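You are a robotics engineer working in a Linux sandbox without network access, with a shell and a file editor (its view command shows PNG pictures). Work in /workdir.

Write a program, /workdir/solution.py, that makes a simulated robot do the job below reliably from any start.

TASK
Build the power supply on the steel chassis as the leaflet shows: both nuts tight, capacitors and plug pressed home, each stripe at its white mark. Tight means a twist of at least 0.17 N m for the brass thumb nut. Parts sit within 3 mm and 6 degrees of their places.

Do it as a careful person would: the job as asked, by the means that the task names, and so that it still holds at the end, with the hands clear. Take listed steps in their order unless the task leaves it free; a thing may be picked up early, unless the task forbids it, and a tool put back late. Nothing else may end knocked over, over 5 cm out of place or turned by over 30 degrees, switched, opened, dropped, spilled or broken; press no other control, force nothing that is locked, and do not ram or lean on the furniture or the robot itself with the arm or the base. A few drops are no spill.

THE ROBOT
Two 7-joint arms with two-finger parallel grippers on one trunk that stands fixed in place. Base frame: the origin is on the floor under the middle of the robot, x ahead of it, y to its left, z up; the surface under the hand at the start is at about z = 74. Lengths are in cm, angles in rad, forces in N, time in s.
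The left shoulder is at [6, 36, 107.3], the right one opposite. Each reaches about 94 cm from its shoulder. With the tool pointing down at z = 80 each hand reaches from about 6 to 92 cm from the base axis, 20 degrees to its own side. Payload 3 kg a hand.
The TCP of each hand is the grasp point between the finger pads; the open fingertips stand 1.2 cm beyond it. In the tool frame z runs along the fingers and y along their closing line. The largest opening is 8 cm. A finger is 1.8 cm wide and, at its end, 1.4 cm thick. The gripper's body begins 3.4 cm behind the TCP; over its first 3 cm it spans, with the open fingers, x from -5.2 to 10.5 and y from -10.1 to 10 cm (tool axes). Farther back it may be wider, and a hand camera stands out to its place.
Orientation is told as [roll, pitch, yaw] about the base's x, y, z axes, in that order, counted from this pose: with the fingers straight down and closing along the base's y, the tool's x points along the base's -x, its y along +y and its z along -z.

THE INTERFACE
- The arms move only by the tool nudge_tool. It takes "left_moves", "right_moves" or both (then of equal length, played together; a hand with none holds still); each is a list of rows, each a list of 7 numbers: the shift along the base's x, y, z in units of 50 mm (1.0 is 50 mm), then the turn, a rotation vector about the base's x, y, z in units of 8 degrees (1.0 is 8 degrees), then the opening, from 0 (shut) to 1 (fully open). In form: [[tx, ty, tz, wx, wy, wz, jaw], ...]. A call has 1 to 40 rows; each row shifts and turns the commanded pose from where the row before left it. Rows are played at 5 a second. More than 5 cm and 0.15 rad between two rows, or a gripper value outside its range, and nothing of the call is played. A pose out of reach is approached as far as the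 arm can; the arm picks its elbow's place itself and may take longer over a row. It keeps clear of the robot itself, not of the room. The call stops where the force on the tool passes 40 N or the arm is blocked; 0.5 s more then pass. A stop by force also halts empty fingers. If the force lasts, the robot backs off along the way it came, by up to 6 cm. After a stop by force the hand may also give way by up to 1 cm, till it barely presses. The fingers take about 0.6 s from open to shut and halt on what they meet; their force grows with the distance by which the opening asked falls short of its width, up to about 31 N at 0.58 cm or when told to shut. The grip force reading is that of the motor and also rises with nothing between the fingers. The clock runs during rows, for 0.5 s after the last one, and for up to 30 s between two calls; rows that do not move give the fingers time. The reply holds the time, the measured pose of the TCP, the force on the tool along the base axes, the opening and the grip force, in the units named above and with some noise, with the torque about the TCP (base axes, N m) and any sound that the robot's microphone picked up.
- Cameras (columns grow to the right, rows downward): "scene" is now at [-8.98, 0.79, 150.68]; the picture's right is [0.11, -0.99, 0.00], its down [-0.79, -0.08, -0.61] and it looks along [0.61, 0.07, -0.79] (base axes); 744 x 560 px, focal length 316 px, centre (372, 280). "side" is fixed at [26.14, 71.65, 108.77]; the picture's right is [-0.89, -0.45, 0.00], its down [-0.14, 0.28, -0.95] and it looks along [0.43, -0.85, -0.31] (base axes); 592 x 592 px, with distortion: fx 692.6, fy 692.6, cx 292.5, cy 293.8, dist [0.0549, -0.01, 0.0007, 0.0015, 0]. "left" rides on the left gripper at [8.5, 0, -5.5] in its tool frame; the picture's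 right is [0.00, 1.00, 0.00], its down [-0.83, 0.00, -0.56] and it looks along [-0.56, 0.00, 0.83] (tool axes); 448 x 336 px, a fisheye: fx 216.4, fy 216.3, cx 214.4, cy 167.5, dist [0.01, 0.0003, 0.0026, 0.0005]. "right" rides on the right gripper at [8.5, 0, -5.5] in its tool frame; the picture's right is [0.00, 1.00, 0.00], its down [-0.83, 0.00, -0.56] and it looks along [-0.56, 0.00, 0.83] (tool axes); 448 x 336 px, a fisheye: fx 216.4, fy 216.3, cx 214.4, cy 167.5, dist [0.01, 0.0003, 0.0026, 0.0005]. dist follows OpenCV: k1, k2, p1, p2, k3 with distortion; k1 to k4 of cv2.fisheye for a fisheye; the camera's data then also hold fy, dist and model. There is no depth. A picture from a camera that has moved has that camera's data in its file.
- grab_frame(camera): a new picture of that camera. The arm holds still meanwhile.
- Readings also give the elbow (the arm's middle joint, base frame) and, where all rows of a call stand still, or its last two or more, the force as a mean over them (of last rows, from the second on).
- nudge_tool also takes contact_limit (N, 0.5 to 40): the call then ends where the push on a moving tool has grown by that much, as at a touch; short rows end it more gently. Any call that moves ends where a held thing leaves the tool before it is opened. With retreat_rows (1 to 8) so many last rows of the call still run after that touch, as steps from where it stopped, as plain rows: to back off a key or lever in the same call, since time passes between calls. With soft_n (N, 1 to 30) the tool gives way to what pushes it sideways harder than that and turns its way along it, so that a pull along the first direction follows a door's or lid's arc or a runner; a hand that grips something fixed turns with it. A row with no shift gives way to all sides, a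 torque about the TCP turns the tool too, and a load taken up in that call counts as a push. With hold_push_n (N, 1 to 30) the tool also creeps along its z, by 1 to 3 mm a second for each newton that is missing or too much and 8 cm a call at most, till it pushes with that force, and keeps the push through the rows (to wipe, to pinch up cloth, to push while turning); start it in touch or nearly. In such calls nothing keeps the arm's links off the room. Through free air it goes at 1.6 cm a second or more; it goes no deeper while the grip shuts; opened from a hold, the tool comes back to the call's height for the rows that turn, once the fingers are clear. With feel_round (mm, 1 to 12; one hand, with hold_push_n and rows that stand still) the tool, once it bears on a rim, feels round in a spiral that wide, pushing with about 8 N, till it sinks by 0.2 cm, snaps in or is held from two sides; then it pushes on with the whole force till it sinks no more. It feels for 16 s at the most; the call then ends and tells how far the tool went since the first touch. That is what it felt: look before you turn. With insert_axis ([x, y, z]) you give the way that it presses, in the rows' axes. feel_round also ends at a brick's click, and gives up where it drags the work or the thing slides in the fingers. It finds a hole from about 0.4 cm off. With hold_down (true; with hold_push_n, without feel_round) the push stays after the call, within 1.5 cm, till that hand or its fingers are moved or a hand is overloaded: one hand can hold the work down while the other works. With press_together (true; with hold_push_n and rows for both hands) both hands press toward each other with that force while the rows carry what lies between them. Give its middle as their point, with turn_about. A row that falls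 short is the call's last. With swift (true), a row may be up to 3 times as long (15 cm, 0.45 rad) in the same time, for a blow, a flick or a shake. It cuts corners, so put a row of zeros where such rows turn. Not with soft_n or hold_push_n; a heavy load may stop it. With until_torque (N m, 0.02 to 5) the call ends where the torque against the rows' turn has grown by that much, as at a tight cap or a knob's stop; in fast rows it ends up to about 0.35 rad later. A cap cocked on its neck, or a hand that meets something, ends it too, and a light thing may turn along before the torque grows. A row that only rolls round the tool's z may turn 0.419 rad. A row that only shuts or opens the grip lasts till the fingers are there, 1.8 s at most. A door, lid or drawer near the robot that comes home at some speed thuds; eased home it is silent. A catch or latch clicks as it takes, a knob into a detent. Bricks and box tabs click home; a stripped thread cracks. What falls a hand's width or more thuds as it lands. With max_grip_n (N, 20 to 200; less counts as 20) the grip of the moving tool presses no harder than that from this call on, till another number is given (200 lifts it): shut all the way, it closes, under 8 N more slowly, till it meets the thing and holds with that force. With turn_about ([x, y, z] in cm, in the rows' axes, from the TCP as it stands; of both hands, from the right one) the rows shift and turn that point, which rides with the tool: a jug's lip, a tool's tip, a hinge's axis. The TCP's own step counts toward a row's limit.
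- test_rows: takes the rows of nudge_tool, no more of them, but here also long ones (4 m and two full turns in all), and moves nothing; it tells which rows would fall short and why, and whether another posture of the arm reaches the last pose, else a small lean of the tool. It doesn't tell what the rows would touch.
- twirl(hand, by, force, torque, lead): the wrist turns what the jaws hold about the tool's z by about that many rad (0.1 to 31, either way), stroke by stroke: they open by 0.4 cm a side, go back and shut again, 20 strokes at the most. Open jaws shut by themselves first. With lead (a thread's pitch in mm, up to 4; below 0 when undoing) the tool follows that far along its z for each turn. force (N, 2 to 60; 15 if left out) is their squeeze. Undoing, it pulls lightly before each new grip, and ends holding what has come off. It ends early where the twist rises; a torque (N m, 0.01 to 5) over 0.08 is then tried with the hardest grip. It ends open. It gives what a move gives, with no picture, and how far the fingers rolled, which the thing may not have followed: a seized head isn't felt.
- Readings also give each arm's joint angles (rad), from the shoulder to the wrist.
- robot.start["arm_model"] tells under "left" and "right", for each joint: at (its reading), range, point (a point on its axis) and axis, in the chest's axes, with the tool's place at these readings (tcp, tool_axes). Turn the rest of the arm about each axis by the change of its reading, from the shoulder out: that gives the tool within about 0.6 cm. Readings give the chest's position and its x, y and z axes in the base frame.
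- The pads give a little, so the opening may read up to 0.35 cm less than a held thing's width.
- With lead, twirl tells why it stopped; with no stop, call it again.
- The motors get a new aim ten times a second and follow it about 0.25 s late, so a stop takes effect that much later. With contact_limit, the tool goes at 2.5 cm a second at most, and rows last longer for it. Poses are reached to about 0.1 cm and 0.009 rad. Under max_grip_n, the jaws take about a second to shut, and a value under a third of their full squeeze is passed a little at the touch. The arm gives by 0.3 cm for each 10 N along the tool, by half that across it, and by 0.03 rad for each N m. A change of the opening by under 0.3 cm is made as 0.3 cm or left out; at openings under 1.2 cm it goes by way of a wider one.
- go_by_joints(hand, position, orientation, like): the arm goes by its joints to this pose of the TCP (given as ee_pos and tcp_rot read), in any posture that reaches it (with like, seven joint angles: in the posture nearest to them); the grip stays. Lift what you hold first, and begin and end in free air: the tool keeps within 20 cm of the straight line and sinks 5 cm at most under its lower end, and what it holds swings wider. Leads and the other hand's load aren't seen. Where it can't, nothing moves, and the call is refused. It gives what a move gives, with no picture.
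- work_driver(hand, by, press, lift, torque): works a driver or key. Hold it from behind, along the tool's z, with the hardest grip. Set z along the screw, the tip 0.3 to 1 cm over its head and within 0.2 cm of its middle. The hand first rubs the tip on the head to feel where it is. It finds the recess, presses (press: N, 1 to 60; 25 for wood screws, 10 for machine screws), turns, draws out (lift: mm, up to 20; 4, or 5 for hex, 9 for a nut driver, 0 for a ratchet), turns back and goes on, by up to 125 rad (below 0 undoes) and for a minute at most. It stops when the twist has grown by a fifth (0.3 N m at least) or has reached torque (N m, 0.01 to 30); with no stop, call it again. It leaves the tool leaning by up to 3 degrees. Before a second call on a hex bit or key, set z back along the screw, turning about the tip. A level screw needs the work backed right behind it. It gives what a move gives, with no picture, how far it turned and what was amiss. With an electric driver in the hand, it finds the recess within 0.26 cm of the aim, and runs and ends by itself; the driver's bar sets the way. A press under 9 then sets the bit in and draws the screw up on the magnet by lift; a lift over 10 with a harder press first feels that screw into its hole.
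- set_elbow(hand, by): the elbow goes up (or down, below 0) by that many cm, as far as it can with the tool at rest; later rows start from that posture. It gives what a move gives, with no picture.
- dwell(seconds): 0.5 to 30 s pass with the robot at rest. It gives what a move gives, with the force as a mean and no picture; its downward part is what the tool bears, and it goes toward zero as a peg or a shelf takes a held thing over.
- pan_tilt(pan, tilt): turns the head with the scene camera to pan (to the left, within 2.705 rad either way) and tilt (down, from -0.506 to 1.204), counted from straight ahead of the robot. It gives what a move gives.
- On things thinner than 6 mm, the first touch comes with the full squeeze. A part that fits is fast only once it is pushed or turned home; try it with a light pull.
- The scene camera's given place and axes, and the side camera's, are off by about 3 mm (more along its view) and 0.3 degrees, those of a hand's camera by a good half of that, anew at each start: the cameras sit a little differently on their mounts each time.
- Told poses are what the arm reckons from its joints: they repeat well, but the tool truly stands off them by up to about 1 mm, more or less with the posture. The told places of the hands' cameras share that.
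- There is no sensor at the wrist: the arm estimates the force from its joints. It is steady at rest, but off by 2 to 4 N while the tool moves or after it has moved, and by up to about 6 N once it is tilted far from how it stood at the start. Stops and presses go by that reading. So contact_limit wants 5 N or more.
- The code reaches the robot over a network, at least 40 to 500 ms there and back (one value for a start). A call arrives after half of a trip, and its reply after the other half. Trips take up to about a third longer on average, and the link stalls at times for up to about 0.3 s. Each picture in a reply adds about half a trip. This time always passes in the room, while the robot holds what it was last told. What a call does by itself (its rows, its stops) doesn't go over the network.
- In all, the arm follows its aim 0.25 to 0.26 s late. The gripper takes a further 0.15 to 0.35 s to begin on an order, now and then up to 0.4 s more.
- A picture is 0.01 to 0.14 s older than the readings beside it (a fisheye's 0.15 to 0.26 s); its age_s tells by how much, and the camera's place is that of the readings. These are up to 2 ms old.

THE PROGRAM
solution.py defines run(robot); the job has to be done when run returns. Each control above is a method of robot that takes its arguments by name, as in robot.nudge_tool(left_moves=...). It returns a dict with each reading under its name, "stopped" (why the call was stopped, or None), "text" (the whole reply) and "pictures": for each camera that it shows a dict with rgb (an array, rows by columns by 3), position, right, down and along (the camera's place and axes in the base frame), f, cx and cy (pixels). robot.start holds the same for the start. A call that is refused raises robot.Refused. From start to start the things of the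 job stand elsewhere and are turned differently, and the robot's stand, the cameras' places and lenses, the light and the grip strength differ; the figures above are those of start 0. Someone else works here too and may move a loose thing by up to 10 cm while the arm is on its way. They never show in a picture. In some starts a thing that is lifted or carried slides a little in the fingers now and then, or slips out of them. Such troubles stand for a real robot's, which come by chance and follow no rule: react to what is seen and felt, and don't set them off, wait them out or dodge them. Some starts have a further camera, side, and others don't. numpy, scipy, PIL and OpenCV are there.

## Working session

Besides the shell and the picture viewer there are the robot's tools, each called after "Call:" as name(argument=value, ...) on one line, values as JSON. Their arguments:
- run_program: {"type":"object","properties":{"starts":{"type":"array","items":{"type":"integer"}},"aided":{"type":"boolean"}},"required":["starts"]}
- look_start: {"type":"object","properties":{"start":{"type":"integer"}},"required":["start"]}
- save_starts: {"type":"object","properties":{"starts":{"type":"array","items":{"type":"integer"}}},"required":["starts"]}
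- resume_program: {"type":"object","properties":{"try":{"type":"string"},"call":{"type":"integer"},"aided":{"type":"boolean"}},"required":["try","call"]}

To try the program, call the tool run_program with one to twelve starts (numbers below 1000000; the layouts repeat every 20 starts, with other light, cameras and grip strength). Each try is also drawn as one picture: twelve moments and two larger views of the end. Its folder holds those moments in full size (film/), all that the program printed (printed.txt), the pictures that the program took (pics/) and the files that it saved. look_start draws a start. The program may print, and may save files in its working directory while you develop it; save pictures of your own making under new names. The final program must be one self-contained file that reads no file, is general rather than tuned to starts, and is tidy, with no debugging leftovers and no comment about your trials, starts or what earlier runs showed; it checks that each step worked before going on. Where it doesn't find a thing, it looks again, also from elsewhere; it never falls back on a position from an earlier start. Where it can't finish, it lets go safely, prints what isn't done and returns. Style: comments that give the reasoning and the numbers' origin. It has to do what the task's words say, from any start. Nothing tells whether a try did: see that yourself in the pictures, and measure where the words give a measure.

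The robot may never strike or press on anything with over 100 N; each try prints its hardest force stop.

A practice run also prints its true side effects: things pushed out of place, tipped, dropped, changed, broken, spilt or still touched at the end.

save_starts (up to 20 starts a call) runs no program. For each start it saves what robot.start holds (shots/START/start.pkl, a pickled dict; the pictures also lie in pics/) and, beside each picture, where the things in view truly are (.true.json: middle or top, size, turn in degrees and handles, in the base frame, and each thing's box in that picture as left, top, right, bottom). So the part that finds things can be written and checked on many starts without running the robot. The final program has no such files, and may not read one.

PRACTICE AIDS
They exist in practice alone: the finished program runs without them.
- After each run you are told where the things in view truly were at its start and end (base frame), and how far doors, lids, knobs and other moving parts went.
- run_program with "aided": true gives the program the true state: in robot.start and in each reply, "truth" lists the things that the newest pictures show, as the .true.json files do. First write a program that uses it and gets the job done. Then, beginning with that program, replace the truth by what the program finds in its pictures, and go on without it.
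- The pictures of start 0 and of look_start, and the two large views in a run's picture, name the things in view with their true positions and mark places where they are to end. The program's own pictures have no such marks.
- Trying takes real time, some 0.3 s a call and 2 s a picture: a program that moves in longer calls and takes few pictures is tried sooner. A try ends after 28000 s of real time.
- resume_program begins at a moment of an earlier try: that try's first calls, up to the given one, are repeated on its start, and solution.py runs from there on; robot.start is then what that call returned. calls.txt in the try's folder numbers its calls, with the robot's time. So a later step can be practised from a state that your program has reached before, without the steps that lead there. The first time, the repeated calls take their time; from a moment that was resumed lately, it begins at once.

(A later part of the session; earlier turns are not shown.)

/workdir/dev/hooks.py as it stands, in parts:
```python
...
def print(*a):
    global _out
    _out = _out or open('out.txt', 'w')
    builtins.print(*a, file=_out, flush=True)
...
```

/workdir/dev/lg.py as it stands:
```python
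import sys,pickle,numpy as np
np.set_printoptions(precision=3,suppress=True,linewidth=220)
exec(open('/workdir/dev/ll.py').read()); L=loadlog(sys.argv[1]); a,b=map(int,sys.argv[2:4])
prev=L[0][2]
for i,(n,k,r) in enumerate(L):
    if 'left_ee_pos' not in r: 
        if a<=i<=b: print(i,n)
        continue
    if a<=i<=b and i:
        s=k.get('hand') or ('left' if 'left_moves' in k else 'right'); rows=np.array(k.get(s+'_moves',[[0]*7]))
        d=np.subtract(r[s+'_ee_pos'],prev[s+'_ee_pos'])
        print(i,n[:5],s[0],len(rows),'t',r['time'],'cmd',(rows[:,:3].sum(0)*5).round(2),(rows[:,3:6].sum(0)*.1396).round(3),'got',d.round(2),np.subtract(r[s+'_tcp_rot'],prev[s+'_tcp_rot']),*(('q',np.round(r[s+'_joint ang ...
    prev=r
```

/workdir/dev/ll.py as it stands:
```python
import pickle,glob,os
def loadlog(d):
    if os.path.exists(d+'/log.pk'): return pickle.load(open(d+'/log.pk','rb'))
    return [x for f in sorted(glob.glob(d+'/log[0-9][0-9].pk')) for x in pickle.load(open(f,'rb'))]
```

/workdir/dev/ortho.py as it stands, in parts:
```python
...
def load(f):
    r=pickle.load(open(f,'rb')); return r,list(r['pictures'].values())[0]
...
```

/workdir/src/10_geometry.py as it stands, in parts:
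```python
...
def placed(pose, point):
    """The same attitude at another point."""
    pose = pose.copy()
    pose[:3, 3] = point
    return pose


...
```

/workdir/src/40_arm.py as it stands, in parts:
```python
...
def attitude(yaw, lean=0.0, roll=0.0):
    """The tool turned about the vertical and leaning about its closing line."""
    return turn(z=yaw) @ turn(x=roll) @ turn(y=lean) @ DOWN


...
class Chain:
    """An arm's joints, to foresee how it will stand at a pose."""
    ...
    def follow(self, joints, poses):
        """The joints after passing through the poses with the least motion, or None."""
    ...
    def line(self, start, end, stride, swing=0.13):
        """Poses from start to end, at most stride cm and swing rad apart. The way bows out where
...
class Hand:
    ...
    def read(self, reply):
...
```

```bash
cd /workdir && cat dev/shv.py dev/mk.sh dev/clean.py; ls old runs | head -60
```

```text
# dev: force one shove per kind
_adv = Job.advance; SHOVED = set()
def advance(self, part, seat):
    import inspect
    if inspect.stack()[1].function == 'install' and part.kind in (SINK, RECTIFIER, NUT) and part.kind not in SHOVED:
        SHOVED.add(part.kind); return False
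    return _adv(self, part, seat)
Job.advance = advance
#!/bin/bash
# mk.sh "SKIP tuple" : development build
cd /workdir; (cat src/*.py dev/hooks.py dev/tr.py; echo "SKIP = ${1:-()}"; [ -n "$2" ] && cat $2) > solution.py; python3 -c "exec(open('solution.py').read())"
import glob,re
text=''.join(open(f).read() for f in sorted(glob.glob('/workdir/src/*.py')))
lines=[l for l in text.split('\n') if not re.search(r'(^\s*|: )trace\(',l)]
text='\n'.join(lines).replace('skip(11 - len(todo)) or ','')
assert 'trace(' not in text.replace('np.trace(','') and 'skip(' not in text
open('/workdir/solution.py','w').write(text)
exec(compile(text,'solution.py','exec'),{})
print(len(lines),'lines; longest',max(map(len,lines)))
old:
solution_v1.py
src_c11
src_c4
src_c5
src_c6
src_c7
src_c8
src_c9
src_ctx3

runs:
002_start2
003_start2
004_start7
005_start0
005_start12
005_start15
005_start4
005_start6
005_start9
006_start10
007_start12
008_start16
008_start3
008_start5
008_start6
009_start1
009_start16
010_start14
010_start2
011_start14
012_start21
012_start22
012_start28
013_start21
013_start22
013_start28
014_start21
014_start22
014_start28
015_start22
016_start19
017_start21
017_start22
017_start28
017_start39
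018_start0
018_start1
018_start19
018_start2
018_start8
019_start40
019_start42
019_start43
019_start44
019_start48
019_start51
019_start55
019_start57
```

```bash
cd /workdir && grep -nE "SHOVE|Setback|Not fitted|SLID|leant" runs/032_start1217/out.txt | cut -c1-200; cat dev/o.sh
```

```text
72:Setback: the steel disc slipped out.
82:#259 SLID steel  [47.27 2.41 7.03] err[-.03 .01 -.07] 0.70 0.33 [-.03 .00 .06 -.00 -.12 -.00]
107:Setback: the hand met something.
129:Setback: the thumb nut slipped out.
195:Setback: the hand met something.
#!/bin/bash
# o.sh RUN_startK from to : trace lines of calls from..to
awk -v a=${2:-0} -v b=${3:-99999} '{ if (match($0,/^#[0-9]+/)) n=substr($0,2,RLENGTH-1)+0; else if (match($0,/^   \[[0-9]+/)) n=substr($0,5,RLENGTH-4)+0; if (n>=a && n<=b) print }' /workdir/runs/$1/out.txt | sed 's/-\.00/0/g; s/\([[ ]\)\.00/\10/g; s/nudge_tool //; s/ | $//; s/tool went since the first touch/went/' | cut -c1-${W:-170}
```

```bash
cd /workdir && cat src/10_geometry.py src/20_shapes.py src/25_kinds.py
```

```text
from collections import namedtuple
from contextlib import suppress
from copy import copy
from functools import lru_cache, partial
from itertools import islice, product

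import cv2
import numpy as np
from numpy.linalg import inv, norm
from scipy.optimize import least_squares
from scipy.spatial.transform import Rotation

# ---------------------------------------------------------------------------- poses
# Lengths are in cm, angles in rad, forces in N. A pose is a 4 x 4 matrix, in the base's axes
# but with z counted from the table's top.

DEG, FULL_TURN = np.pi / 180, 2 * np.pi


def shift(x, y, z):
    pose = np.eye(4)
    pose[:3, 3] = x, y, z
    return pose


def turn(x=0.0, y=0.0, z=0.0):
    """A turn about x, then y, then z."""
    pose = np.eye(4)
    pose[:3, :3] = Rotation.from_euler("xyz", [x, y, z]).as_matrix()
    return pose


def placed(pose, point):
    """The same attitude at another point."""
    pose = pose.copy()
    pose[:3, 3] = point
    return pose


def raised(pose, height):
    return shift(0, 0, height) @ pose


def at_height(pose, z):
    return raised(pose, z - pose[2, 3])


def apply(pose, points):
    return np.asarray(points) @ pose[:3, :3].T + pose[:3, 3]


def difference(a, b):
    """The shift and the rotation vector that lead from pose b to pose a."""
    return np.r_[a[:3, 3] - b[:3, 3], Rotation.from_matrix(a[:3, :3] @ b[:3, :3].T).as_rotvec()]


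def stepped(pose, step):
    """The pose after a step as difference() gives it."""
    pose = shift(*step[:3]) @ pose
    pose[:3, :3] = Rotation.from_rotvec(step[3:]).as_matrix() @ pose[:3, :3]
    return pose


def apart(a, b):
    """The distance of two poses, seen from above."""
    return norm(a[:2, 3] - b[:2, 3])


def heading(pose, axis=0):
    return np.arctan2(pose[1, axis], pose[0, axis])


def tilt(pose):
    return np.arccos(np.clip(pose[2, 2], -1, 1))


def wrap(angle, period=2 * np.pi):
    return (angle + period / 2) % period - period / 2


DOWN = turn(y=np.pi)   # the tool with its fingers down and its camera toward the robot
FULL_OPENING = 8.0


# A solid is a box, or the upright cylinder inside it. Faces of one paint are taken to have
# about the same colour; a faceted solid is lit differently on faces that look different ways.
Solid = namedtuple("Solid", "low high round paint faceted")


def box(paint, x, y, z, faceted=True):
    """x, y and z are ranges; a single number h stands for -h to h."""
    ends = np.array([(-e, e) if np.isscalar(e) else sorted(e) for e in (x, y, z)], np.float32)
    return Solid(ends[:, 0], ends[:, 1], False, paint, faceted)


def around(middle, half):
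    return middle - half, middle + half


def rod(paint, radius, z, x=0.0, y=0.0, faceted=True):
    return box(paint, around(x, radius), around(y, radius), z, faceted)._replace(round=True)


def spot(paint, radius, z, x=0.0, y=0.0, layer=1):
    """A round print, or a hole's mouth, on a face at height z; higher layers cover lower."""
    return rod(paint, radius, around(z, 0.002 * layer), x, y, faceted=False)


def bounds(solids):
    return np.min([s.low for s in solids], 0), np.max([s.high for s in solids], 0)


def corners(solid):
    """Points whose hull is the solid."""
    angles = np.arange(16) * np.pi / 8
    rim = np.c_[np.cos(angles), np.sin(angles)] if solid.round else product((-1, 1), repeat=2)
    unit = np.array([(x, y, z) for x, y in rim for z in (-1, 1)])
    return solid.low + (unit + 1) / 2 * (solid.high - solid.low)


def cloud(solids, spacing):
    """Points all over the solids."""
    points = []
    for solid in solids:
        counts = np.ceil((solid.high - solid.low) / spacing).astype(int) + 1
        unit = np.array(list(product(*(np.linspace(-1, 1, n) for n in counts))))
        unit = unit[(abs(unit) == 1).any(1)]
        if solid.round:
            unit[:, :2] /= np.maximum(norm(unit[:, :2], axis=1, keepdims=True), 1)
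        points.append(solid.low + (unit + 1) / 2 * (solid.high - solid.low))
    return np.vstack(points)

# ---------------------------------------------------------------------------- shapes
# The kit's sizes, as measured in close pictures. Each part's origin is the middle of its foot;
# that of the chassis is on the table, under the middle of its circuit board.

PLATE_TOP, BOARD_TOP, BLOCK_TOP, PEG_TOP = 1.6, 2.4, 1.4, 2.2
PLATE_MIDDLE, PLATE_HALF = (-8, 0), (11.41, 5.92)
LONG_STUD, SHORT_STUD = (-15.4, 0, 6.2), (-7.4, 0, 3.4)   # their tips, on the chassis
CAPACITOR_SEATS, PLUG_SEAT = (3.5, -0.5), -4.3            # along the chassis's y
CAPACITOR_RESTS, PLUG_REST = (0.0, 6.0), -5.8             # along the wooden block's y
PLUG_PINS = -0.762, -0.254, 0.762                         # 5.08 mm pitch; the gap is the key


def chassis_solids():
    """The plate's edges are bevelled; this is the sharp box that looks most like it."""
    return [box("steel", *map(around, PLATE_MIDDLE, PLATE_HALF), (0.4, 1.57)),
            box("green", 3.1, 5.6, (1.57, BOARD_TOP)),
            *(rod("stud", 0.24, (1.57, z), x, faceted=False) for x, _, z in (LONG_STUD, SHORT_STUD))]


def board_print():
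    """The top of the circuit board, then the flat marks on it."""
    top, flat = BOARD_TOP, around(BOARD_TOP, 0.002)
    solids = [box("face", 2.95, (-5.4, 5.45), flat),
              *(box("track", around(x, 0.115), (-3.7, 5), flat, False) for x in (-2.5, 2.5))]
    holes = [(x, PLUG_SEAT) for x in PLUG_PINS]
    for y in CAPACITOR_SEATS:
        solids += [spot("ring", 1.565, top, y=y), spot("inside", 1.505, top, y=y, layer=2),
                   box("white", 0.62, around(y - 1.85, 0.215), flat, False)]
        holes += [(0, y - 0.5), (0, y + 0.5)]
    for x, y in holes:
        solids += [spot("pad", 0.223, top, x, y, layer=3), spot("hole", 0.143, top, x, y, layer=4)]
    return solids


def block_print():
    """The top of the wooden block, then the mouths of its holes."""
    return [box("face", 2.5, 8.2, around(BLOCK_TOP, 0.002)),
            *(spot(f"rest {y}", 0.735, BLOCK_TOP, y=y) for y in CAPACITOR_RESTS),
            *(spot("holes", 0.205, BLOCK_TOP, x, PLUG_REST) for x in PLUG_PINS)]


def block_solids():
    return [box("wood", 2.8, 8.5, (0, BLOCK_TOP)), *block_print()[1:]]


def disc_solids(radius):
    return [rod("disc", radius, (0, 0.29), faceted=False), spot("hole", 0.29, 0.29)]


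def transformer_solids():
    """The winding's rounded edge is drawn in steps."""
    edge, height = 0.68, 3.0
    steps = [(2.21 + edge * np.cos(angle), edge * (1 - np.sin(angle)))
             for angle in np.radians([10, 30, 45, 60, 75, 90])]
    return [*(rod("copper", radius, (z, height - z), faceted=False) for radius, z in steps),
            rod("tape", 2.91, (1.05, 2.02), faceted=False), spot("core", 1.34, height),
            spot("eye", 0.47, height, layer=2), spot("hole", 0.23, height, layer=3)]


def sink_solids():
    return [box("base", 2.84, 2.195, (0, 0.21)), spot("hole", 0.35, 0.21),
            *(box("fin", around(side * x, 0.07), 2.2, (0, 2.06))
              for side in (-1, 1) for x in (1.68, 2.22, 2.78))]


def rectifier_solids():
    top, tabs = 0.865, (0.865, 1.87)
    solids = [box("case", 1.42, 1.42, (0, top)), box("core", 0.945, 0.945, around(top, 0.002), False),
              spot("eye", 0.41, top, layer=2), spot("hole", 0.33, top, layer=3)]
    for side in (-1, 1):
        solids += [box("tab", (side * 0.6, side * 1.24), around(side, 0.04), tabs),
                   box("tab", around(-side, 0.04), (side * 0.6, side * 1.24), tabs)]
    return solids


def nut_solids():
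    return [rod("head", 1.266, (1.48, 2.4)), rod("shank", 0.51, (0, 1.48)),
            *(spot("hole", 0.257, z) for z in (0, 2.4))]


def capacitor_solids():
    """The stripe faces -y, as the white marks lie; it is drawn as a thinner rod that peeps out."""
    return [rod("sleeve", 1.49, (0.08, 4.12)), rod("sleeve", 1.41, (0, 4.2)), spot("lid", 1.17, 4.2),
            rod("stripe", 1.35, (0.19, 4.01), y=-0.17, faceted=False),
            box("tab", 0.465, (-0.79, -1.49), around(4.2, 0.02), False),
            *(rod("pin", 0.07, (-0.6, 0), y=y, faceted=False) for y in (-0.5, 0.5))]


def plug_solids():
    """The wire entries face -y, off the board's edge."""
    solids = [box("body", 1.183, 0.671, (0, 1.79))]
    for x in PLUG_PINS:
        solids += [rod("pin", 0.07, (-0.69, 0), x, faceted=False), spot("screw", 0.165, 1.79, x),
                   box("entry", around(x, 0.177), around(-0.671, 0.002), (0.535, 1.025), False)]
    return solids


def finger_solids(opening):
    """In the tool's axes; a finger thickens toward its root."""
    solids = []
    for side in (-1, 1):
        face = side * opening / 2
        solids += [box("pad", 0.92, (face - side * 0.05, face + side * 1.5), (-0.8, 1.22)),
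                   box("neck", 1.05, (face + side * 0.2, face + side * 2.2), (-0.6, -1.8)),
                   box("root", 1.1, (face + side * 0.2, face + side * 2.8), (-1.5, -3.4))]
    return solids


def palm_solids():
    return [box("palm", 2.3, 10.15, (-3.35, -6))]


def body_solids():
    """All of the hand behind the fingers, and the last link of the wrist. The palm's ends are
    round; a handle stands over one of them and a cable over the other."""
    palm = []
    for half, z in (2.3, (-3.35, -6)), (3.2, (-6, -15.5)):
        palm += [box("palm", half, 10.2 - half, z), *(rod("palm", half, z, y=y) for y in around(0, 10.2 - half))]
    return [*palm, box("socket", (-5.25, -2.3), 2, (-4.5, -9)), rod("wrist", 6, (-11, -29)),
            box("strut", (2.3, 8), 0.7, (-6.5, -10)),
            box("camera", (8, 10), 1.9, (-4.9, -8.4)), box("camera", (10, 11.2), 1.9, (-5.9, -8.4))]


# ---------------------------------------------------------------------------- kinds of parts

def resting(solids, pose):
    """The pose with this attitude in which the solids rest on the origin."""
    points = apply(pose, np.vstack([corners(solid) for solid in solids]))
    low, high = points.min(0), points.max(0)
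    return shift(*-(low + high)[:2] / 2, -low[2]) @ pose


def on_side(solids, *turns):
    """How the solids rest after each of these turns, in degrees about x and their own z."""
    return [resting(solids, turn(x=x * DEG) @ turn(z=z * DEG)) for x, z in turns]


X, Y, Z = (1, 0, 0), (0, 1, 0), (0, 0, 1)


class Grip(namedtuple("Grip", "line width low high point makeshift askew aside", defaults=[False, 0, 0])):
    """Where a part can be held: the pads close along line (None: any way across a round part) on
    faces that reach from low to high, best with the TCP at point. A makeshift grip is only good
    for getting the part out of a corner: jaws that come askew, or aside of its middle, turn and
    shift it as they close."""

    def heading(self, pose):
        """The heading of the line, or None for an upright round part."""
        if self.line:
            x, y, _ = pose[:3, :3] @ self.line
            return np.arctan2(y, x)
        return None if abs(pose[2, 2]) > np.cos(0.12) else heading(pose, 2) + np.pi / 2

    def span(self):
        """The opening at which the pads, 1.8 cm wide, first touch."""
        return (self.width + 1.8 * abs(np.sin(self.askew))) / np.cos(self.askew) + 2 * abs(self.aside)

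    def awkwardness(self):
        return self.makeshift + 2 * abs(self.askew) + abs(self.aside)

    def bite(self, held):
        """How far the faces reach in under the pads; held is the part's pose in the tool's axes."""
        faces = list(product(*map(np.unique, np.linspace(self.low, self.high, 7).T)))
        x, _, z = apply(held, faces).T
        return np.minimum(0.9 - abs(x), np.minimum(1.2 - z, z + 0.8)).max()

    def least_bite(self):
        return min(0.42, 0.5 * norm(np.subtract(self.high, self.low)))

    def squeezed(self, tool, pose):
        """The part in the tool's axes once the jaws have shut: in their middle, and square to them."""
        held, middle = inv(tool) @ pose, np.mean([self.low, self.high], 0)
        line = held[:3, :3] @ self.line if self.line else Y - held[1, 2] * held[:3, 2]
        squared = stepped(held, [0, 0, 0, *Rotation.align_vectors([Y], [line * line[1]])[0].as_rotvec()])
        return shift(*apply(held, middle) * [1, 0, 1] - apply(squared, middle)) @ squared


def round_grip(width, low, high, height):
    return Grip(None, width, (0, 0, low), (0, 0, high), (0, 0, height))


def with_makeshifts(*grips):
    grips = [grip._replace(makeshift=any((grip.makeshift, askew, aside)), askew=askew * DEG, aside=aside)
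             for aside, askew, grip in product((0, -0.8, 0.8), (0, -15, 15, -30, 30), grips)]
    return [grip for grip in grips if grip.span() < FULL_OPENING - 0.7]


class Kind:
    """What is known of a part beforehand.

    The paints named in marks have the first of its colours, by which it is found; usual_match is how well its
    drawing tends to match a picture. It looks the same after a turn by period about its z (0:
    after any). rests are the ways it is laid out, tumbles those that only a fall leads to.
    """

    def __init__(self, name, solids, colours, marks, usual_match, period,
                 grips=(), rests=(np.eye(4),), tumbles=(), upturned_grips=()):
        self.name, self.solids, self.usual_match = name, solids, usual_match
        self.colours, self.colour = colours, colours[0]
        self.period, self.grips, self.rests = period, grips, list(rests)
        self.tumbles, self.upturned_grips = on_side(solids, *tumbles), upturned_grips or grips
        paints = list(dict.fromkeys(solid.paint for solid in solids))
        self.marked_faces = [1 + 3 * paints.index(mark) + side for mark in marks for side in range(3)]
        self.marked = [solid for solid in solids if solid.paint in marks]
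        self.middle = np.mean(bounds(self.marked), 0)
        self.points = np.vstack([corners(solid) for solid in solids])
        self.pins = self.points[self.points[:, 2] < -0.1]

    def leans(self, pose):
        """Whether it lies as it would not on something level."""
        return min(abs(tilt(pose) - tilt(rest)) for rest in self.rests + self.tumbles) > 0.1


def nearest_alike(pose, other, period):
    """Of the poses that differ by whole periods about their z, the one that is turned least from the other."""
    (a, b), (c, d) = (inv(other) @ pose)[:2, :2]
    angle = np.arctan2(c - b, a + d)
    return pose @ turn(z=(wrap(angle, period) if period else 0) - angle)


def disc_kind(name, radius, colour):
    return Kind(name, disc_solids(radius), [colour], ["disc"], 0.6, 0,
                [round_grip(2 * radius, 0, 0.29, 0.75)], [np.eye(4), shift(0, 0, PEG_TOP)])


CHASSIS = Kind("chassis", chassis_solids(), ["green", "grey"], ["green"], 0.45, FULL_TURN)
BLOCK = Kind("wooden block", block_solids(), ["wood", "brass"], ["wood"], 0.65, FULL_TURN)
RUBBER_DISC, STEEL_DISC = DISCS = disc_kind("rubber disc", 2.6, "dark"), disc_kind("steel disc", 2.4, "grey")
TRANSFORMER = Kind("transformer", transformer_solids(), ["orange", "brass"], ["copper"], 0.32, 0,
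                   [round_grip(5.8, 1.0, 1.6, 1.6)], tumbles=[(90, 0)])
SINK = Kind("heat sink", sink_solids(), ["dark"], ["base", "fin"], 0.65, np.pi,
            [Grip(X, 5.7, (0, -1, 0), (0, 1, 2), (0, 0, 1.5)),
             *(Grip(Y, 4.4, (x, 0, 0), (x, 0, 2), (x, 0, 1.4)) for x in (-2.0, 2.0))],
            tumbles=[(90, 0), (90, 90), (180, 0)])
RECTIFIER = Kind("rectifier", rectifier_solids(), ["dark", "grey"], ["core"], 0.45, np.pi / 2,
                 with_makeshifts(*(Grip(line, 2.84, (-0.7, -0.7, 0), (0.7, 0.7, 0.86), (0, 0, 1.3))
                                   for line in (X, Y))),
                 tumbles=[(90, 0), (180, 0)])
NUT = Kind("thumb nut", nut_solids(), ["brass"], ["head", "shank"], 0.5, 0,
           [round_grip(2.5, 1.5, 2.4, 2.55)], tumbles=[(63, 0), (90, 0), (180, 0)],
           upturned_grips=[round_grip(1.02, 0.1, 1.3, -0.2)])
CAPACITOR = Kind("capacitor", capacitor_solids(), ["blue"], ["sleeve"], 0.4, FULL_TURN,
                 with_makeshifts(round_grip(3.0, 1.0, 3.6, 2.7),
                                 Grip(Z, 4.2, (-1.3, -1.3, 2.1), (1.3, 1.3, 2.1), (0, 0, 2.1), True)),
                 [shift(0, 0, BLOCK_TOP), *on_side(capacitor_solids(), (90, 90), (90, -90))],
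                 tumbles=[(90, 0), (90, 180), (180, 0)])
PLUG = Kind("plug", plug_solids(), ["orange"], ["body"], 0.45, FULL_TURN,
            with_makeshifts(Grip(X, 2.37, (0, -0.65, 0), (0, 0.65, 1.75), (0, 0, 1.1)),
                            Grip(Y, 1.35, (-1.1, 0, 0), (1.1, 0, 1.75), (0, 0, 1.1)),
                            Grip(Z, 1.8, (-1.1, -0.65, 0.9), (1.1, 0.65, 0.9), (0, 0, 0.9), True)),
            [shift(0, 0, BLOCK_TOP), *on_side(plug_solids(), (90, 180))],
            tumbles=[(90, 0), (90, 90), (90, -90), (180, 0)])
```

```bash
cd /workdir && sed -n '96,112p;186,200p' runs/032_start1217/out.txt | cut -c1-200
```

```text
#314 base chassi [47.30 -5.00 3.10] err[.00 -.00 -.00] y-90 0.91 [-.02 -.00 -.00 -.00 .00 .00]
#314 part heat s [47.38 -5.57 2.65] err[-.02 .03 .05] y90 0.86 0.87 1.14 [.01 -.00 .02 .00 -.00 .00]
#314 seated? [-.04 .08 .02] 0.12
#314 move ===== rectifier right thread grip 0 gap 0.80 bite 0.72 cost 3.16 [29.29 17.95 1.34 2.77 -.00 .00] [47.30 -5.60 3.14 1.57 -.00 .00]
#322 base chassi [47.36 -5.05 3.08] err[.06 -.05 -.02] y-90 0.90 [.03 -.05 -.02 -.00 .00 -.00]
#327 part rectif [29.34 17.88 .93] err[.04 -.02 .03] y69 0.66 0.66 1.33 [.05 -.07 -.00 -.00 -.00 .01]
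#331 part rectif [29.34 17.90 .87] err[.04 -.00 -.03] y69 0.59 0.56 1.14 [.00 .01 -.06 .00 .00 .00]
#335 shut r p[29.34 17.87 1.26] F[ 1.1  0.4 -0.7] w2.84 [-.00 -.03 -.02 .00 .00 .00]
#337 grip rectif [29.33 17.87 .87] err[.03 -.03 -.03] y69
   [340 nudge_tool t=637.5] touch | 
   [341 nudge_tool t=639.0] touch | 
Setback: the hand met something.
   [347 nudge_tool t=657.4] touch | 
   [348 nudge_tool t=659.2] touch | 
#360 search rectifier [28.40 18.31 .80] err[-.00 .01 -.10] y71 tilt 0 [1.23]
#360 move ===== rectifier right thread grip 1 gap 0.80 bite 0.72 cost 4.68 [28.40 18.31 1.34 1.23 -.00 .00] [47.36 -5.65 3.14 1.57 -.00 .00]
#364 base chassi [47.35 -5.05 3.09] err[.05 -.05 -.01] y-90 0.90 [-.01 .01 -.01 -.00 .00 .00]
#631 down l p[42.14 -25.55 3.00] F[-2.   0.   4.3] w2.3 [.03 .05 -.00]
#640 part plug [43.48 -25.53 1.91] err[-.02 -.03 .01] y90 0.79 0.78 1.54 [.00 .02 -.05 -.00 .00 .00]
#640 move ===== capacitor right lay grip 0 gap 0.80 bite 0.80 cost 3.77 [45.65 -35.50 1.49 -.86 -.00 .00] [32.80 -18.42 1.49 2.80 -.00 .00]
#646 part capaci [46.20 -36.12 1.49] err[.00 -.02 -.01] y-50 t90 0.92 0.92 1.28 [-.06 .02 -.00 .01 -.01 -.02]
#650 part capaci [46.17 -36.14 1.49] err[-.03 -.04 -.01] y-50 t90 0.94 0.94 1.34 [-.03 -.02 -.00 -.04 .05 .01]
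#659 shut r p[45.61 -35.39 1.50] F[-0.1  0.9 -1.5] w2.88 [.03 .08 .01 .01 .00 .00]
#661 grip capaci [46.23 -36.09 1.49] err[.03 .01 -.01] y39 t90
   [664 nudge_tool t=1531.5] touch | 
   [665 nudge_tool t=1532.7] touch | 
Setback: the hand met something.
   [669 nudge_tool t=1549.4] touch | 
   [670 nudge_tool t=1551.2] touch | 
#681 search capacitor [45.65 -35.24 1.43] err[.05 .06 -.07] y40 t90 tilt 90 [.88 .82 .57]
#681 search plug [43.57 -25.54 1.87] err[.07 -.04 -.03] y90 tilt 0 [1.70]
#687 block [.91 498.88] [.93 714.65] [.58 271.75] [.65 367.86]
```

```bash
cd /workdir && cat > tmp/j6.py <<'E'
import pickle,glob
exec(''.join(open(f).read() for f in sorted(glob.glob('src/*.py'))))
st=pickle.load(open(glob.glob('shots/0/start.pkl')[0],'rb'))
ch=Chain(st,'right')
print(ch.limits.round(2))
for x,y in [(30,-36),(32.8,-18.4),(35,-20),(38,-20),(42,-20),(48,-20),(55,-20),(30,0),(30,18),(65,-20)]:
  for z in (1.5,6):
    p=placed(attitude(0),[x,y,z])
    j=ch.follow(ch.rest,ch.line(ch.tool,p,8,0.3))
    print(x,y,z,round(norm(p[:2,3]-ch.points[0,:2]),1),None if j is None else j.round(2))
E
python3 tmp/j6.py; python3 dev/lg.py runs/032_start1217 660 672 q | cut -c1-260
```

```text
[[-2.86  2.86]
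 [-1.73  1.73]
 [-2.86  2.86]
 [ 0.1   3.04]
 [-2.86  2.86]
 [-0.58  3.12]
 [-3.65  2.08]]
30 -36 1.5 24.0 [ 0.03  0.28 -0.05  3.11 -0.05 -0.25  0.04]
30 -36 6 24.0 [-0.   -0.03 -0.01  3.18 -0.03 -0.01  0.02]
32.8 -18.4 1.5 32.1 [ 0.56  0.3  -0.05  2.89 -0.27 -0.05  0.78]
32.8 -18.4 6 32.1 [ 0.35  0.09  0.19  2.95 -0.16  0.11  0.69]
35 -20 1.5 33.1 [ 0.48  0.31 -0.02  2.87 -0.19 -0.03  0.65]
35 -20 6 33.1 [ 0.31  0.11  0.15  2.91 -0.13  0.12  0.6 ]
38 -20 1.5 35.8 [ 0.4   0.33  0.01  2.79 -0.2   0.02  0.61]
38 -20 6 35.8 [ 0.3   0.15  0.13  2.84 -0.12  0.16  0.55]
42 -20 1.5 39.4 [ 0.34  0.37  0.04  2.68 -0.17  0.09  0.55]
42 -20 6 39.4 [ 0.28  0.21  0.11  2.73 -0.11  0.21  0.5 ]
48 -20 1.5 44.9 [ 0.28  0.44  0.06  2.51 -0.14  0.19  0.46]
48 -20 6 44.9 [ 0.25  0.3   0.1   2.55 -0.1   0.3   0.44]
55 -20 1.5 51.5 [ 0.23  0.54  0.07  2.3  -0.11  0.31  0.39]
55 -20 6 51.5 [ 0.22  0.42  0.08  2.33 -0.09  0.4   0.38]
30 0 1.5 43.3 [ 0.74  0.43  0.16  2.55 -0.39  0.18  1.27]
30 0 6 43.3 [ 0.61  0.29  0.31  2.6  -0.31  0.28  1.21]
30 18 1.5 59.1 [ 0.88  0.69  0.25  2.01 -0.35  0.48  1.39]
30 18 6 59.1 [ 0.83  0.59  0.31  2.04 -0.33  0.56  1.38]
65 -20 1.5 61.1 [ 0.2   0.71  0.06  1.94 -0.08  0.5   0.32]
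65 -20 6 61.1 [ 0.19  0.6   0.07  1.97 -0.07  0.57  0.31]
660 dwell r 1 t 1518.8 cmd [0 0 0] [0. 0. 0.] got [0.01 0.   0.  ] [0. 0. 0.] q [-0.14  0.38  0.09  2.67 -0.27  0.1   1.09]  {'seconds': 0.5}
661 grab_frame
662 nudge r 5 t 1521.3 cmd [0.  0.  1.5] [0. 0. 0.] got [ 0.   -0.01  1.52] [0. 0. 0.] q [-0.18  0.32  0.13  2.69 -0.25  0.14  1.06]  
663 nudge r 40 t 1530.2 cmd [-12.78  16.97  -0.2 ] [0.    0.    3.672] got [-12.91  17.04  -0.21] [ 0.    -0.007  3.669] q [-0.35  0.36  0.64  2.78 -1.28  0.23 -1.27]  
664 nudge r 3 t 1531.5 cmd [ 0.13 -0.07 -0.61] [-0.002 -0.007  0.004] got [-0.02 -0.01 -0.01] [0. 0. 0.] q [-0.35  0.36  0.64  2.78 -1.28  0.22 -1.27] STOP {'contact_limit': 10}
665 nudge r 3 t 1532.7 cmd [ 0.15 -0.06 -0.6 ] [-0.002 -0.007  0.004] got [ 0.01  0.02 -0.01] [-0.001  0.003  0.005] q [-0.34  0.36  0.63  2.78 -1.3   0.22 -1.26] STOP {'contact_limit': 10}
666 dwell r 1 t 1534.6 cmd [0 0 0] [0. 0. 0.] got [ 0.   -0.01  0.01] [0. 0. 0.] q [-0.35  0.36  0.63  2.78 -1.3   0.22 -1.26]  {'seconds': 1}
667 nudge r 5 t 1536.4 cmd [0.  0.  1.5] [0. 0. 0.] got [-0.01 -0.06  1.48] [0. 0. 0.] q [-0.42  0.29  0.72  2.83 -1.14  0.22 -1.39]  
668 nudge r 40 t 1545.3 cmd [ 12.93 -16.97   0.44] [-0.001  0.002 -3.673] got [ 12.93 -16.98   0.43] [ 0.006  0.008 -3.67 ] q [-0.34  0.27  0.27  2.7  -0.31  0.19  1.1 ]  
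669 nudge r 24 t 1549.4 cmd [ 0.    0.   -3.51] [0. 0. 0.] got [ 0.01 -0.03 -1.9 ] [0. 0. 0.] q [-0.27  0.34  0.19  2.68 -0.37  0.14  1.14] STOP {'contact_limit': 6}
670 nudge r 15 t 1551.2 cmd [ 0.    0.   -1.61] [0. 0. 0.] got [-0.01  0.    0.  ] [0. 0. 0.] q [-0.27  0.34  0.19  2.68 -0.37  0.14  1.14] STOP {'contact_limit': 6}
671 nudge r 3 t 1553.0 cmd [0. 0. 0.] [0. 0. 0.] got [0.02 0.01 0.01] [-0.003  0.003  0.   ] q [-0.28  0.34  0.2   2.68 -0.36  0.15  1.14]  
672 nudge r 7 t 1555.3 cmd [0. 0. 3.] [0. 0. 0.] got [-0.04  0.01  2.99] [-0.002  0.     0.   ] q [-0.37  0.23  0.32  2.71 -0.26  0.22  1.06]  
```

```bash
cd /workdir && dev/mk.sh "()" dev/shv.py && echo ok
```

```text
ok
```

Call:
run_program(starts=[103,1211], aided=true)

```text
start 103: the program ran to its end; ended at 1663 s after 845 calls; force stops 0; side effects: none; picture: runs/033_start103/film.png
truly, at the start (base frame, cm): steel chassis middle [47.3, 5.0, 77.1], turned -90.0 degrees; rubber disc middle [41.5, 25.4, 76.3], turned 116.0 degrees; rubber disc middle [47.8, 28.5, 76.3], turned 116.0 degrees; steel disc middle [54.0, 31.6, 76.3], turned 116.0 degrees; ring transformer middle [29.6, 21.0, 75.5], turned 1.0 degrees; finned heat sink middle [32.7, -2.7, 75.0], turned 160.0 degrees; square rectifier middle [59.1, 15.5, 74.9], turned -75.0 degrees; brass thumb nut middle [36.9, -13.3, 75.2], turned -169.0 degrees; brass thumb nut middle [31.1, -11.4, 75.2], turned 117.0 degrees; blue capacitor middle [57.5, -12.9, 77.2], turned 83.0 degrees; blue capacitor middle [52.2, -22.0, 75.5], turned 139.0 degrees; orange terminal plug middle [39.3, -24.6, 74.7], turned 152.0 degrees; peg board middle [47.8, 28.5, 75.3], turned -64.0 degrees; brown mailer right inner wall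 middle [42.5, 47.1, 74.1], turned to 0.0 degrees (shut 90.0, open 0.0); capacitor block middle [51.6, -12.2, 74.7], turned -97.0 degrees; brown mailer right wall top middle [42.5, 51.0, 74.1], turned to 0.0 degrees (shut 90.0, open 0.0)
truly, at the end (base frame, cm): steel chassis middle [46.5, 5.2, 77.1], turned -91.0 degrees; rubber disc middle [46.5, 12.6, 75.7], turned 70.0 degrees; rubber disc middle [46.6, 12.6, 79.0], turned 71.0 degrees; steel disc middle [46.5, 12.7, 79.3], turned 85.0 degrees; ring transformer middle [46.6, 12.7, 77.4], turned -30.0 degrees; finned heat sink middle [46.5, 4.7, 76.6], turned 89.0 degrees; square rectifier middle [46.5, 4.6, 76.8], turned 0.0 degrees; brass thumb nut middle [46.6, 12.6, 80.7], turned 173.0 degrees; brass thumb nut middle [46.5, 4.6, 77.9], turned 134.0 degrees; blue capacitor middle [45.9, -2.7, 78.2], turned 89.0 degrees; blue capacitor middle [49.9, -2.8, 78.2], turned 89.0 degrees; orange terminal plug middle [42.1, -2.7, 77.0], turned 89.0 degrees; brown mailer front wall middle [33.0, 68.0, 74.1], turned to -0.0 degrees (shut 90.0, open 0.0); red banana lead middle [38.5, -50.2, 74.3]; brown mailer right outer wall middle [42.5, 55.0, 74.1], turned to -0.0 degrees (shut 90.0, open 0.0); brown mailer middle [42.5, 68.0, 74.1], turned -90.0 degrees
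truly, parts that move: brown mailer right inner wall turns from 90 (shut) to 0 (open) degrees: 0 at the start, 0 to 0 on the way, 0 at the end; brown mailer right wall top turns from 90 (shut) to 0 (open) degrees: 0 at the start, 0 to 0 on the way, 0 at the end; brown mailer right front ear turns from 90 (shut) to 0 (open) degrees: -0 at the start, -0 to -0 on the way, -0 at the end; brown mailer front wall turns from 90 (shut) to 0 (open) degrees: -0 at the start, -0 to -0 on the way, -0 at the end; brown mailer right outer wall turns from 90 (shut) to 0 (open) degrees: -0 at the start, -0 to -0 on the way, -0 at the end; brown mailer right back ear turns from 90 (shut) to 0 (open) degrees: 0 at the start, 0 to 0 on the way, 0 at the end

start 1211: the program ran to its end; ended at 2091 s after 1101 calls; force stops 0; side effects: none; picture: runs/033_start1211/film.png
truly, at the start (base frame, cm): steel chassis middle [57.3, 5.0, 77.1], turned -90.0 degrees; rubber disc middle [44.4, 31.6, 76.3], turned 63.0 degrees; rubber disc middle [50.6, 28.4, 76.3], turned 63.0 degrees; steel disc middle [56.8, 25.2, 76.3], turned 63.0 degrees; ring transformer middle [69.6, 7.3, 75.5], turned -84.0 degrees; finned heat sink middle [44.3, -24.9, 75.0], turned 3.0 degrees; square rectifier middle [41.6, -6.7, 74.9], turned -12.0 degrees; brass thumb nut middle [41.7, 0.8, 75.2], turned -26.0 degrees; brass thumb nut middle [38.1, -14.8, 75.2], turned 97.0 degrees; blue capacitor middle [67.2, -22.9, 75.5], turned 121.0 degrees; blue capacitor middle [60.0, -22.9, 75.5], turned 65.0 degrees; orange terminal plug middle [47.6, -18.8, 74.7], turned -152.0 degrees; peg board middle [50.6, 28.4, 75.3], turned -117.0 degrees; leaflet middle [85.0, 5.0, 87.3], turned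 -90.0 degrees; brown mailer right inner wall middle [52.6, 47.1, 74.1], turned to 0.0 degrees (shut 90.0, open 0.0); blue banana plug middle [60.7, -35.6, 74.6], turned 90.0 degrees
truly, at the end (base frame, cm): steel chassis middle [56.6, 4.8, 77.1], turned -91.0 degrees; rubber disc middle [56.8, 12.2, 79.0], turned 51.0 degrees; rubber disc middle [56.8, 12.3, 75.7], turned 47.0 degrees; steel disc middle [56.7, 12.3, 79.3], turned 46.0 degrees; ring transformer middle [56.7, 12.2, 77.4], turned -115.0 degrees; finned heat sink middle [56.6, 4.3, 76.6], turned -91.0 degrees; square rectifier middle [56.6, 4.3, 76.8], turned -1.0 degrees; brass thumb nut middle [56.7, 12.2, 80.7], turned -81.0 degrees; brass thumb nut middle [56.6, 4.2, 77.9], turned 94.0 degrees; blue capacitor middle [56.0, -3.2, 78.2], turned 89.0 degrees; blue capacitor middle [60.0, -3.2, 78.2], turned 89.0 degrees; orange terminal plug middle [52.1, -3.1, 77.0], turned 89.0 degrees; brown mailer right front ear middle [43.1, 56.4, 74.1], turned to -0.0 degrees (shut 90.0, open 0.0); brown mailer front wall middle [43.0, 68.0, 74.1], turned to -0.0 degrees (shut 90.0, open 0.0); red banana lead middle [48.5, -50.2, 74.3]; brown mailer right outer wall middle [52.6, 55.0, 74.1], turned to -0.0 degrees (shut 90.0, open 0.0)
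truly, parts that move: brown mailer right inner wall turns from 90 (shut) to 0 (open) degrees: 0 at the start, 0 to 0 on the way, 0 at the end; brown mailer right front ear turns from 90 (shut) to 0 (open) degrees: -0 at the start, -0 to -0 on the way, -0 at the end; brown mailer front wall turns from 90 (shut) to 0 (open) degrees: -0 at the start, -0 to -0 on the way, -0 at the end; brown mailer right outer wall turns from 90 (shut) to 0 (open) degrees: -0 at the start, -0 to -0 on the way, -0 at the end; brown mailer right wall top turns from 90 (shut) to 0 (open) degrees: 0 at the start, 0 to 0 on the way, 0 at the end
```

```bash
cd /workdir && for s in 103 1211; do echo == $s; grep -A3 -E "SHOVE" runs/033_start$s/out.txt | cut -c1-170; grep -E "Setback|Not fitted|SLID|leant" runs/033_start$s/out.txt | grep -v "no room to grip" | cut -c1-150; done
```

```text
== 103
#241 SHOVE heat s [32.63 -2.64 1.04] err[-.07 .06 .04] y160 [26.95 -2.64 1.59] [31.85 -2.64 1.59]
Setback: there is no room to grip the heat sink.
#262 search heat sink [35.98 -2.25 1.07] err[-.02 -.05 .07] y178 tilt 0 [1.16]
#262 move ===== heat sink right thread grip 1 gap 0.80 bite 0.87 cost 2.24 [37.98 -2.32 1.40 3.10 -.00 .00] [47.27 2.39 3.00 1.57 -.00 .00]
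--
#300 SHOVE rectif [59.06 15.41 .87] err[-.04 -.09 -.03] y-75 [61.08 11.91 1.34] [57.63 17.89 1.34]
Setback: there is no room to grip the rectifier.
#319 search rectifier [56.21 20.15 .89] err[.01 -.05 -.01] y-60 tilt 0 [1.34]
#319 move ===== rectifier left thread grip 0 gap 0.80 bite 0.72 cost 2.60 [56.21 20.15 1.34 -2.62 -.00 .00] [47.23 4.44 3.14 -1.57 .00 .00]
--
#355 SHOVE thumb  [36.84 -13.26 1.13] err[-.06 .04 -.07] [33.01 -6.62 1.85] [36.46 -12.60 1.85]
Setback: there is no room to grip the thumb nut.
#371 search thumb nut [39.06 -18.51 1.18] err[-.04 -.01 -.02] tilt 0 [1.58]
#371 move ===== thumb nut left screw grip 0 gap 0.80 bite 0.90 cost 2.52 [31.09 -11.41 2.55 -.48 -.00 .00] [47.27 4.38 5.25 .04 .00 .00]
== 1211
#224 SHOVE heat s [44.22 -24.91 .96] err[-.08 -.01 -.04] y3 [44.06 -24.86 1.34] [50.72 -26.65 1.34]
Setback: there is no room to grip the heat sink.
#240 search heat sink [49.61 -26.57 1.04] err[-.09 .03 .04] y-15 tilt 0 [1.23]
#240 move ===== heat sink right thread grip 1 gap 0.80 bite 0.87 cost 2.79 [51.54 -27.09 1.40 2.88 -.00 .00] [57.35 2.42 3.00 1.57 .00 .00]
--
#275 SHOVE rectif [41.53 -6.74 .81] err[-.07 -.04 -.09] y-12 [38.00 -4.70 1.34] [43.98 -8.15 1.34]
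Setback: there is no room to grip the rectifier.
#292 search rectifier [46.12 -9.61 .81] err[-.08 -.01 -.09] y-30 tilt 0 [1.13]
#292 move ===== rectifier right thread grip 1 gap 0.80 bite 0.72 cost 2.98 [46.12 -9.61 1.34 1.04 -.00 .00] [57.26 4.40 3.14 1.57 .00 .00]
--
#330 SHOVE thumb  [41.68 .82 1.09] err[-.02 .02 -.11] [36.04 1.09 1.34] [39.49 -4.88 1.34]
Setback: there is no room to grip the thumb nut.
#349 search thumb nut [44.53 -4.39 .91] err[-.07 -.09 .01] t67 tilt 63 [.78]
#349 move ===== thumb nut left screw grip 0 gap 0.80 bite 0.90 cost 2.32 [38.04 -14.83 2.55 -.48 -.00 .00] [57.24 4.40 5.25 .04 .00 .00]
#172 SLID rubber [57.35 12.43 6.92] err[-.05 .03 -.08] 0.53 0.36 [-.02 .00 .14 .00 .00 .00]
#175 SLID rubber [57.38 12.44 6.85] err[-.02 .04 -.05] 0.61 0.34 [-.01 .00 .02 .00 .00 .00]
#640 SLID capaci [42.24 -9.62 2.15] err[.04 -.02 -.05] y64 t90 0.59 0.36 [-.05 .00 -.01 -.00 .01 -.00]
Setback: the plug slipped out.
#1025 SLID plug [53.68 -15.43 3.42] err[-.02 -.03 .12] y90 0.85 0.18 [.16 .00 .19 .00 .06 .00]
#1028 SLID plug [53.47 -15.54 3.10] err[-.03 .06 .10] y90 t2 0.85 0.19
```

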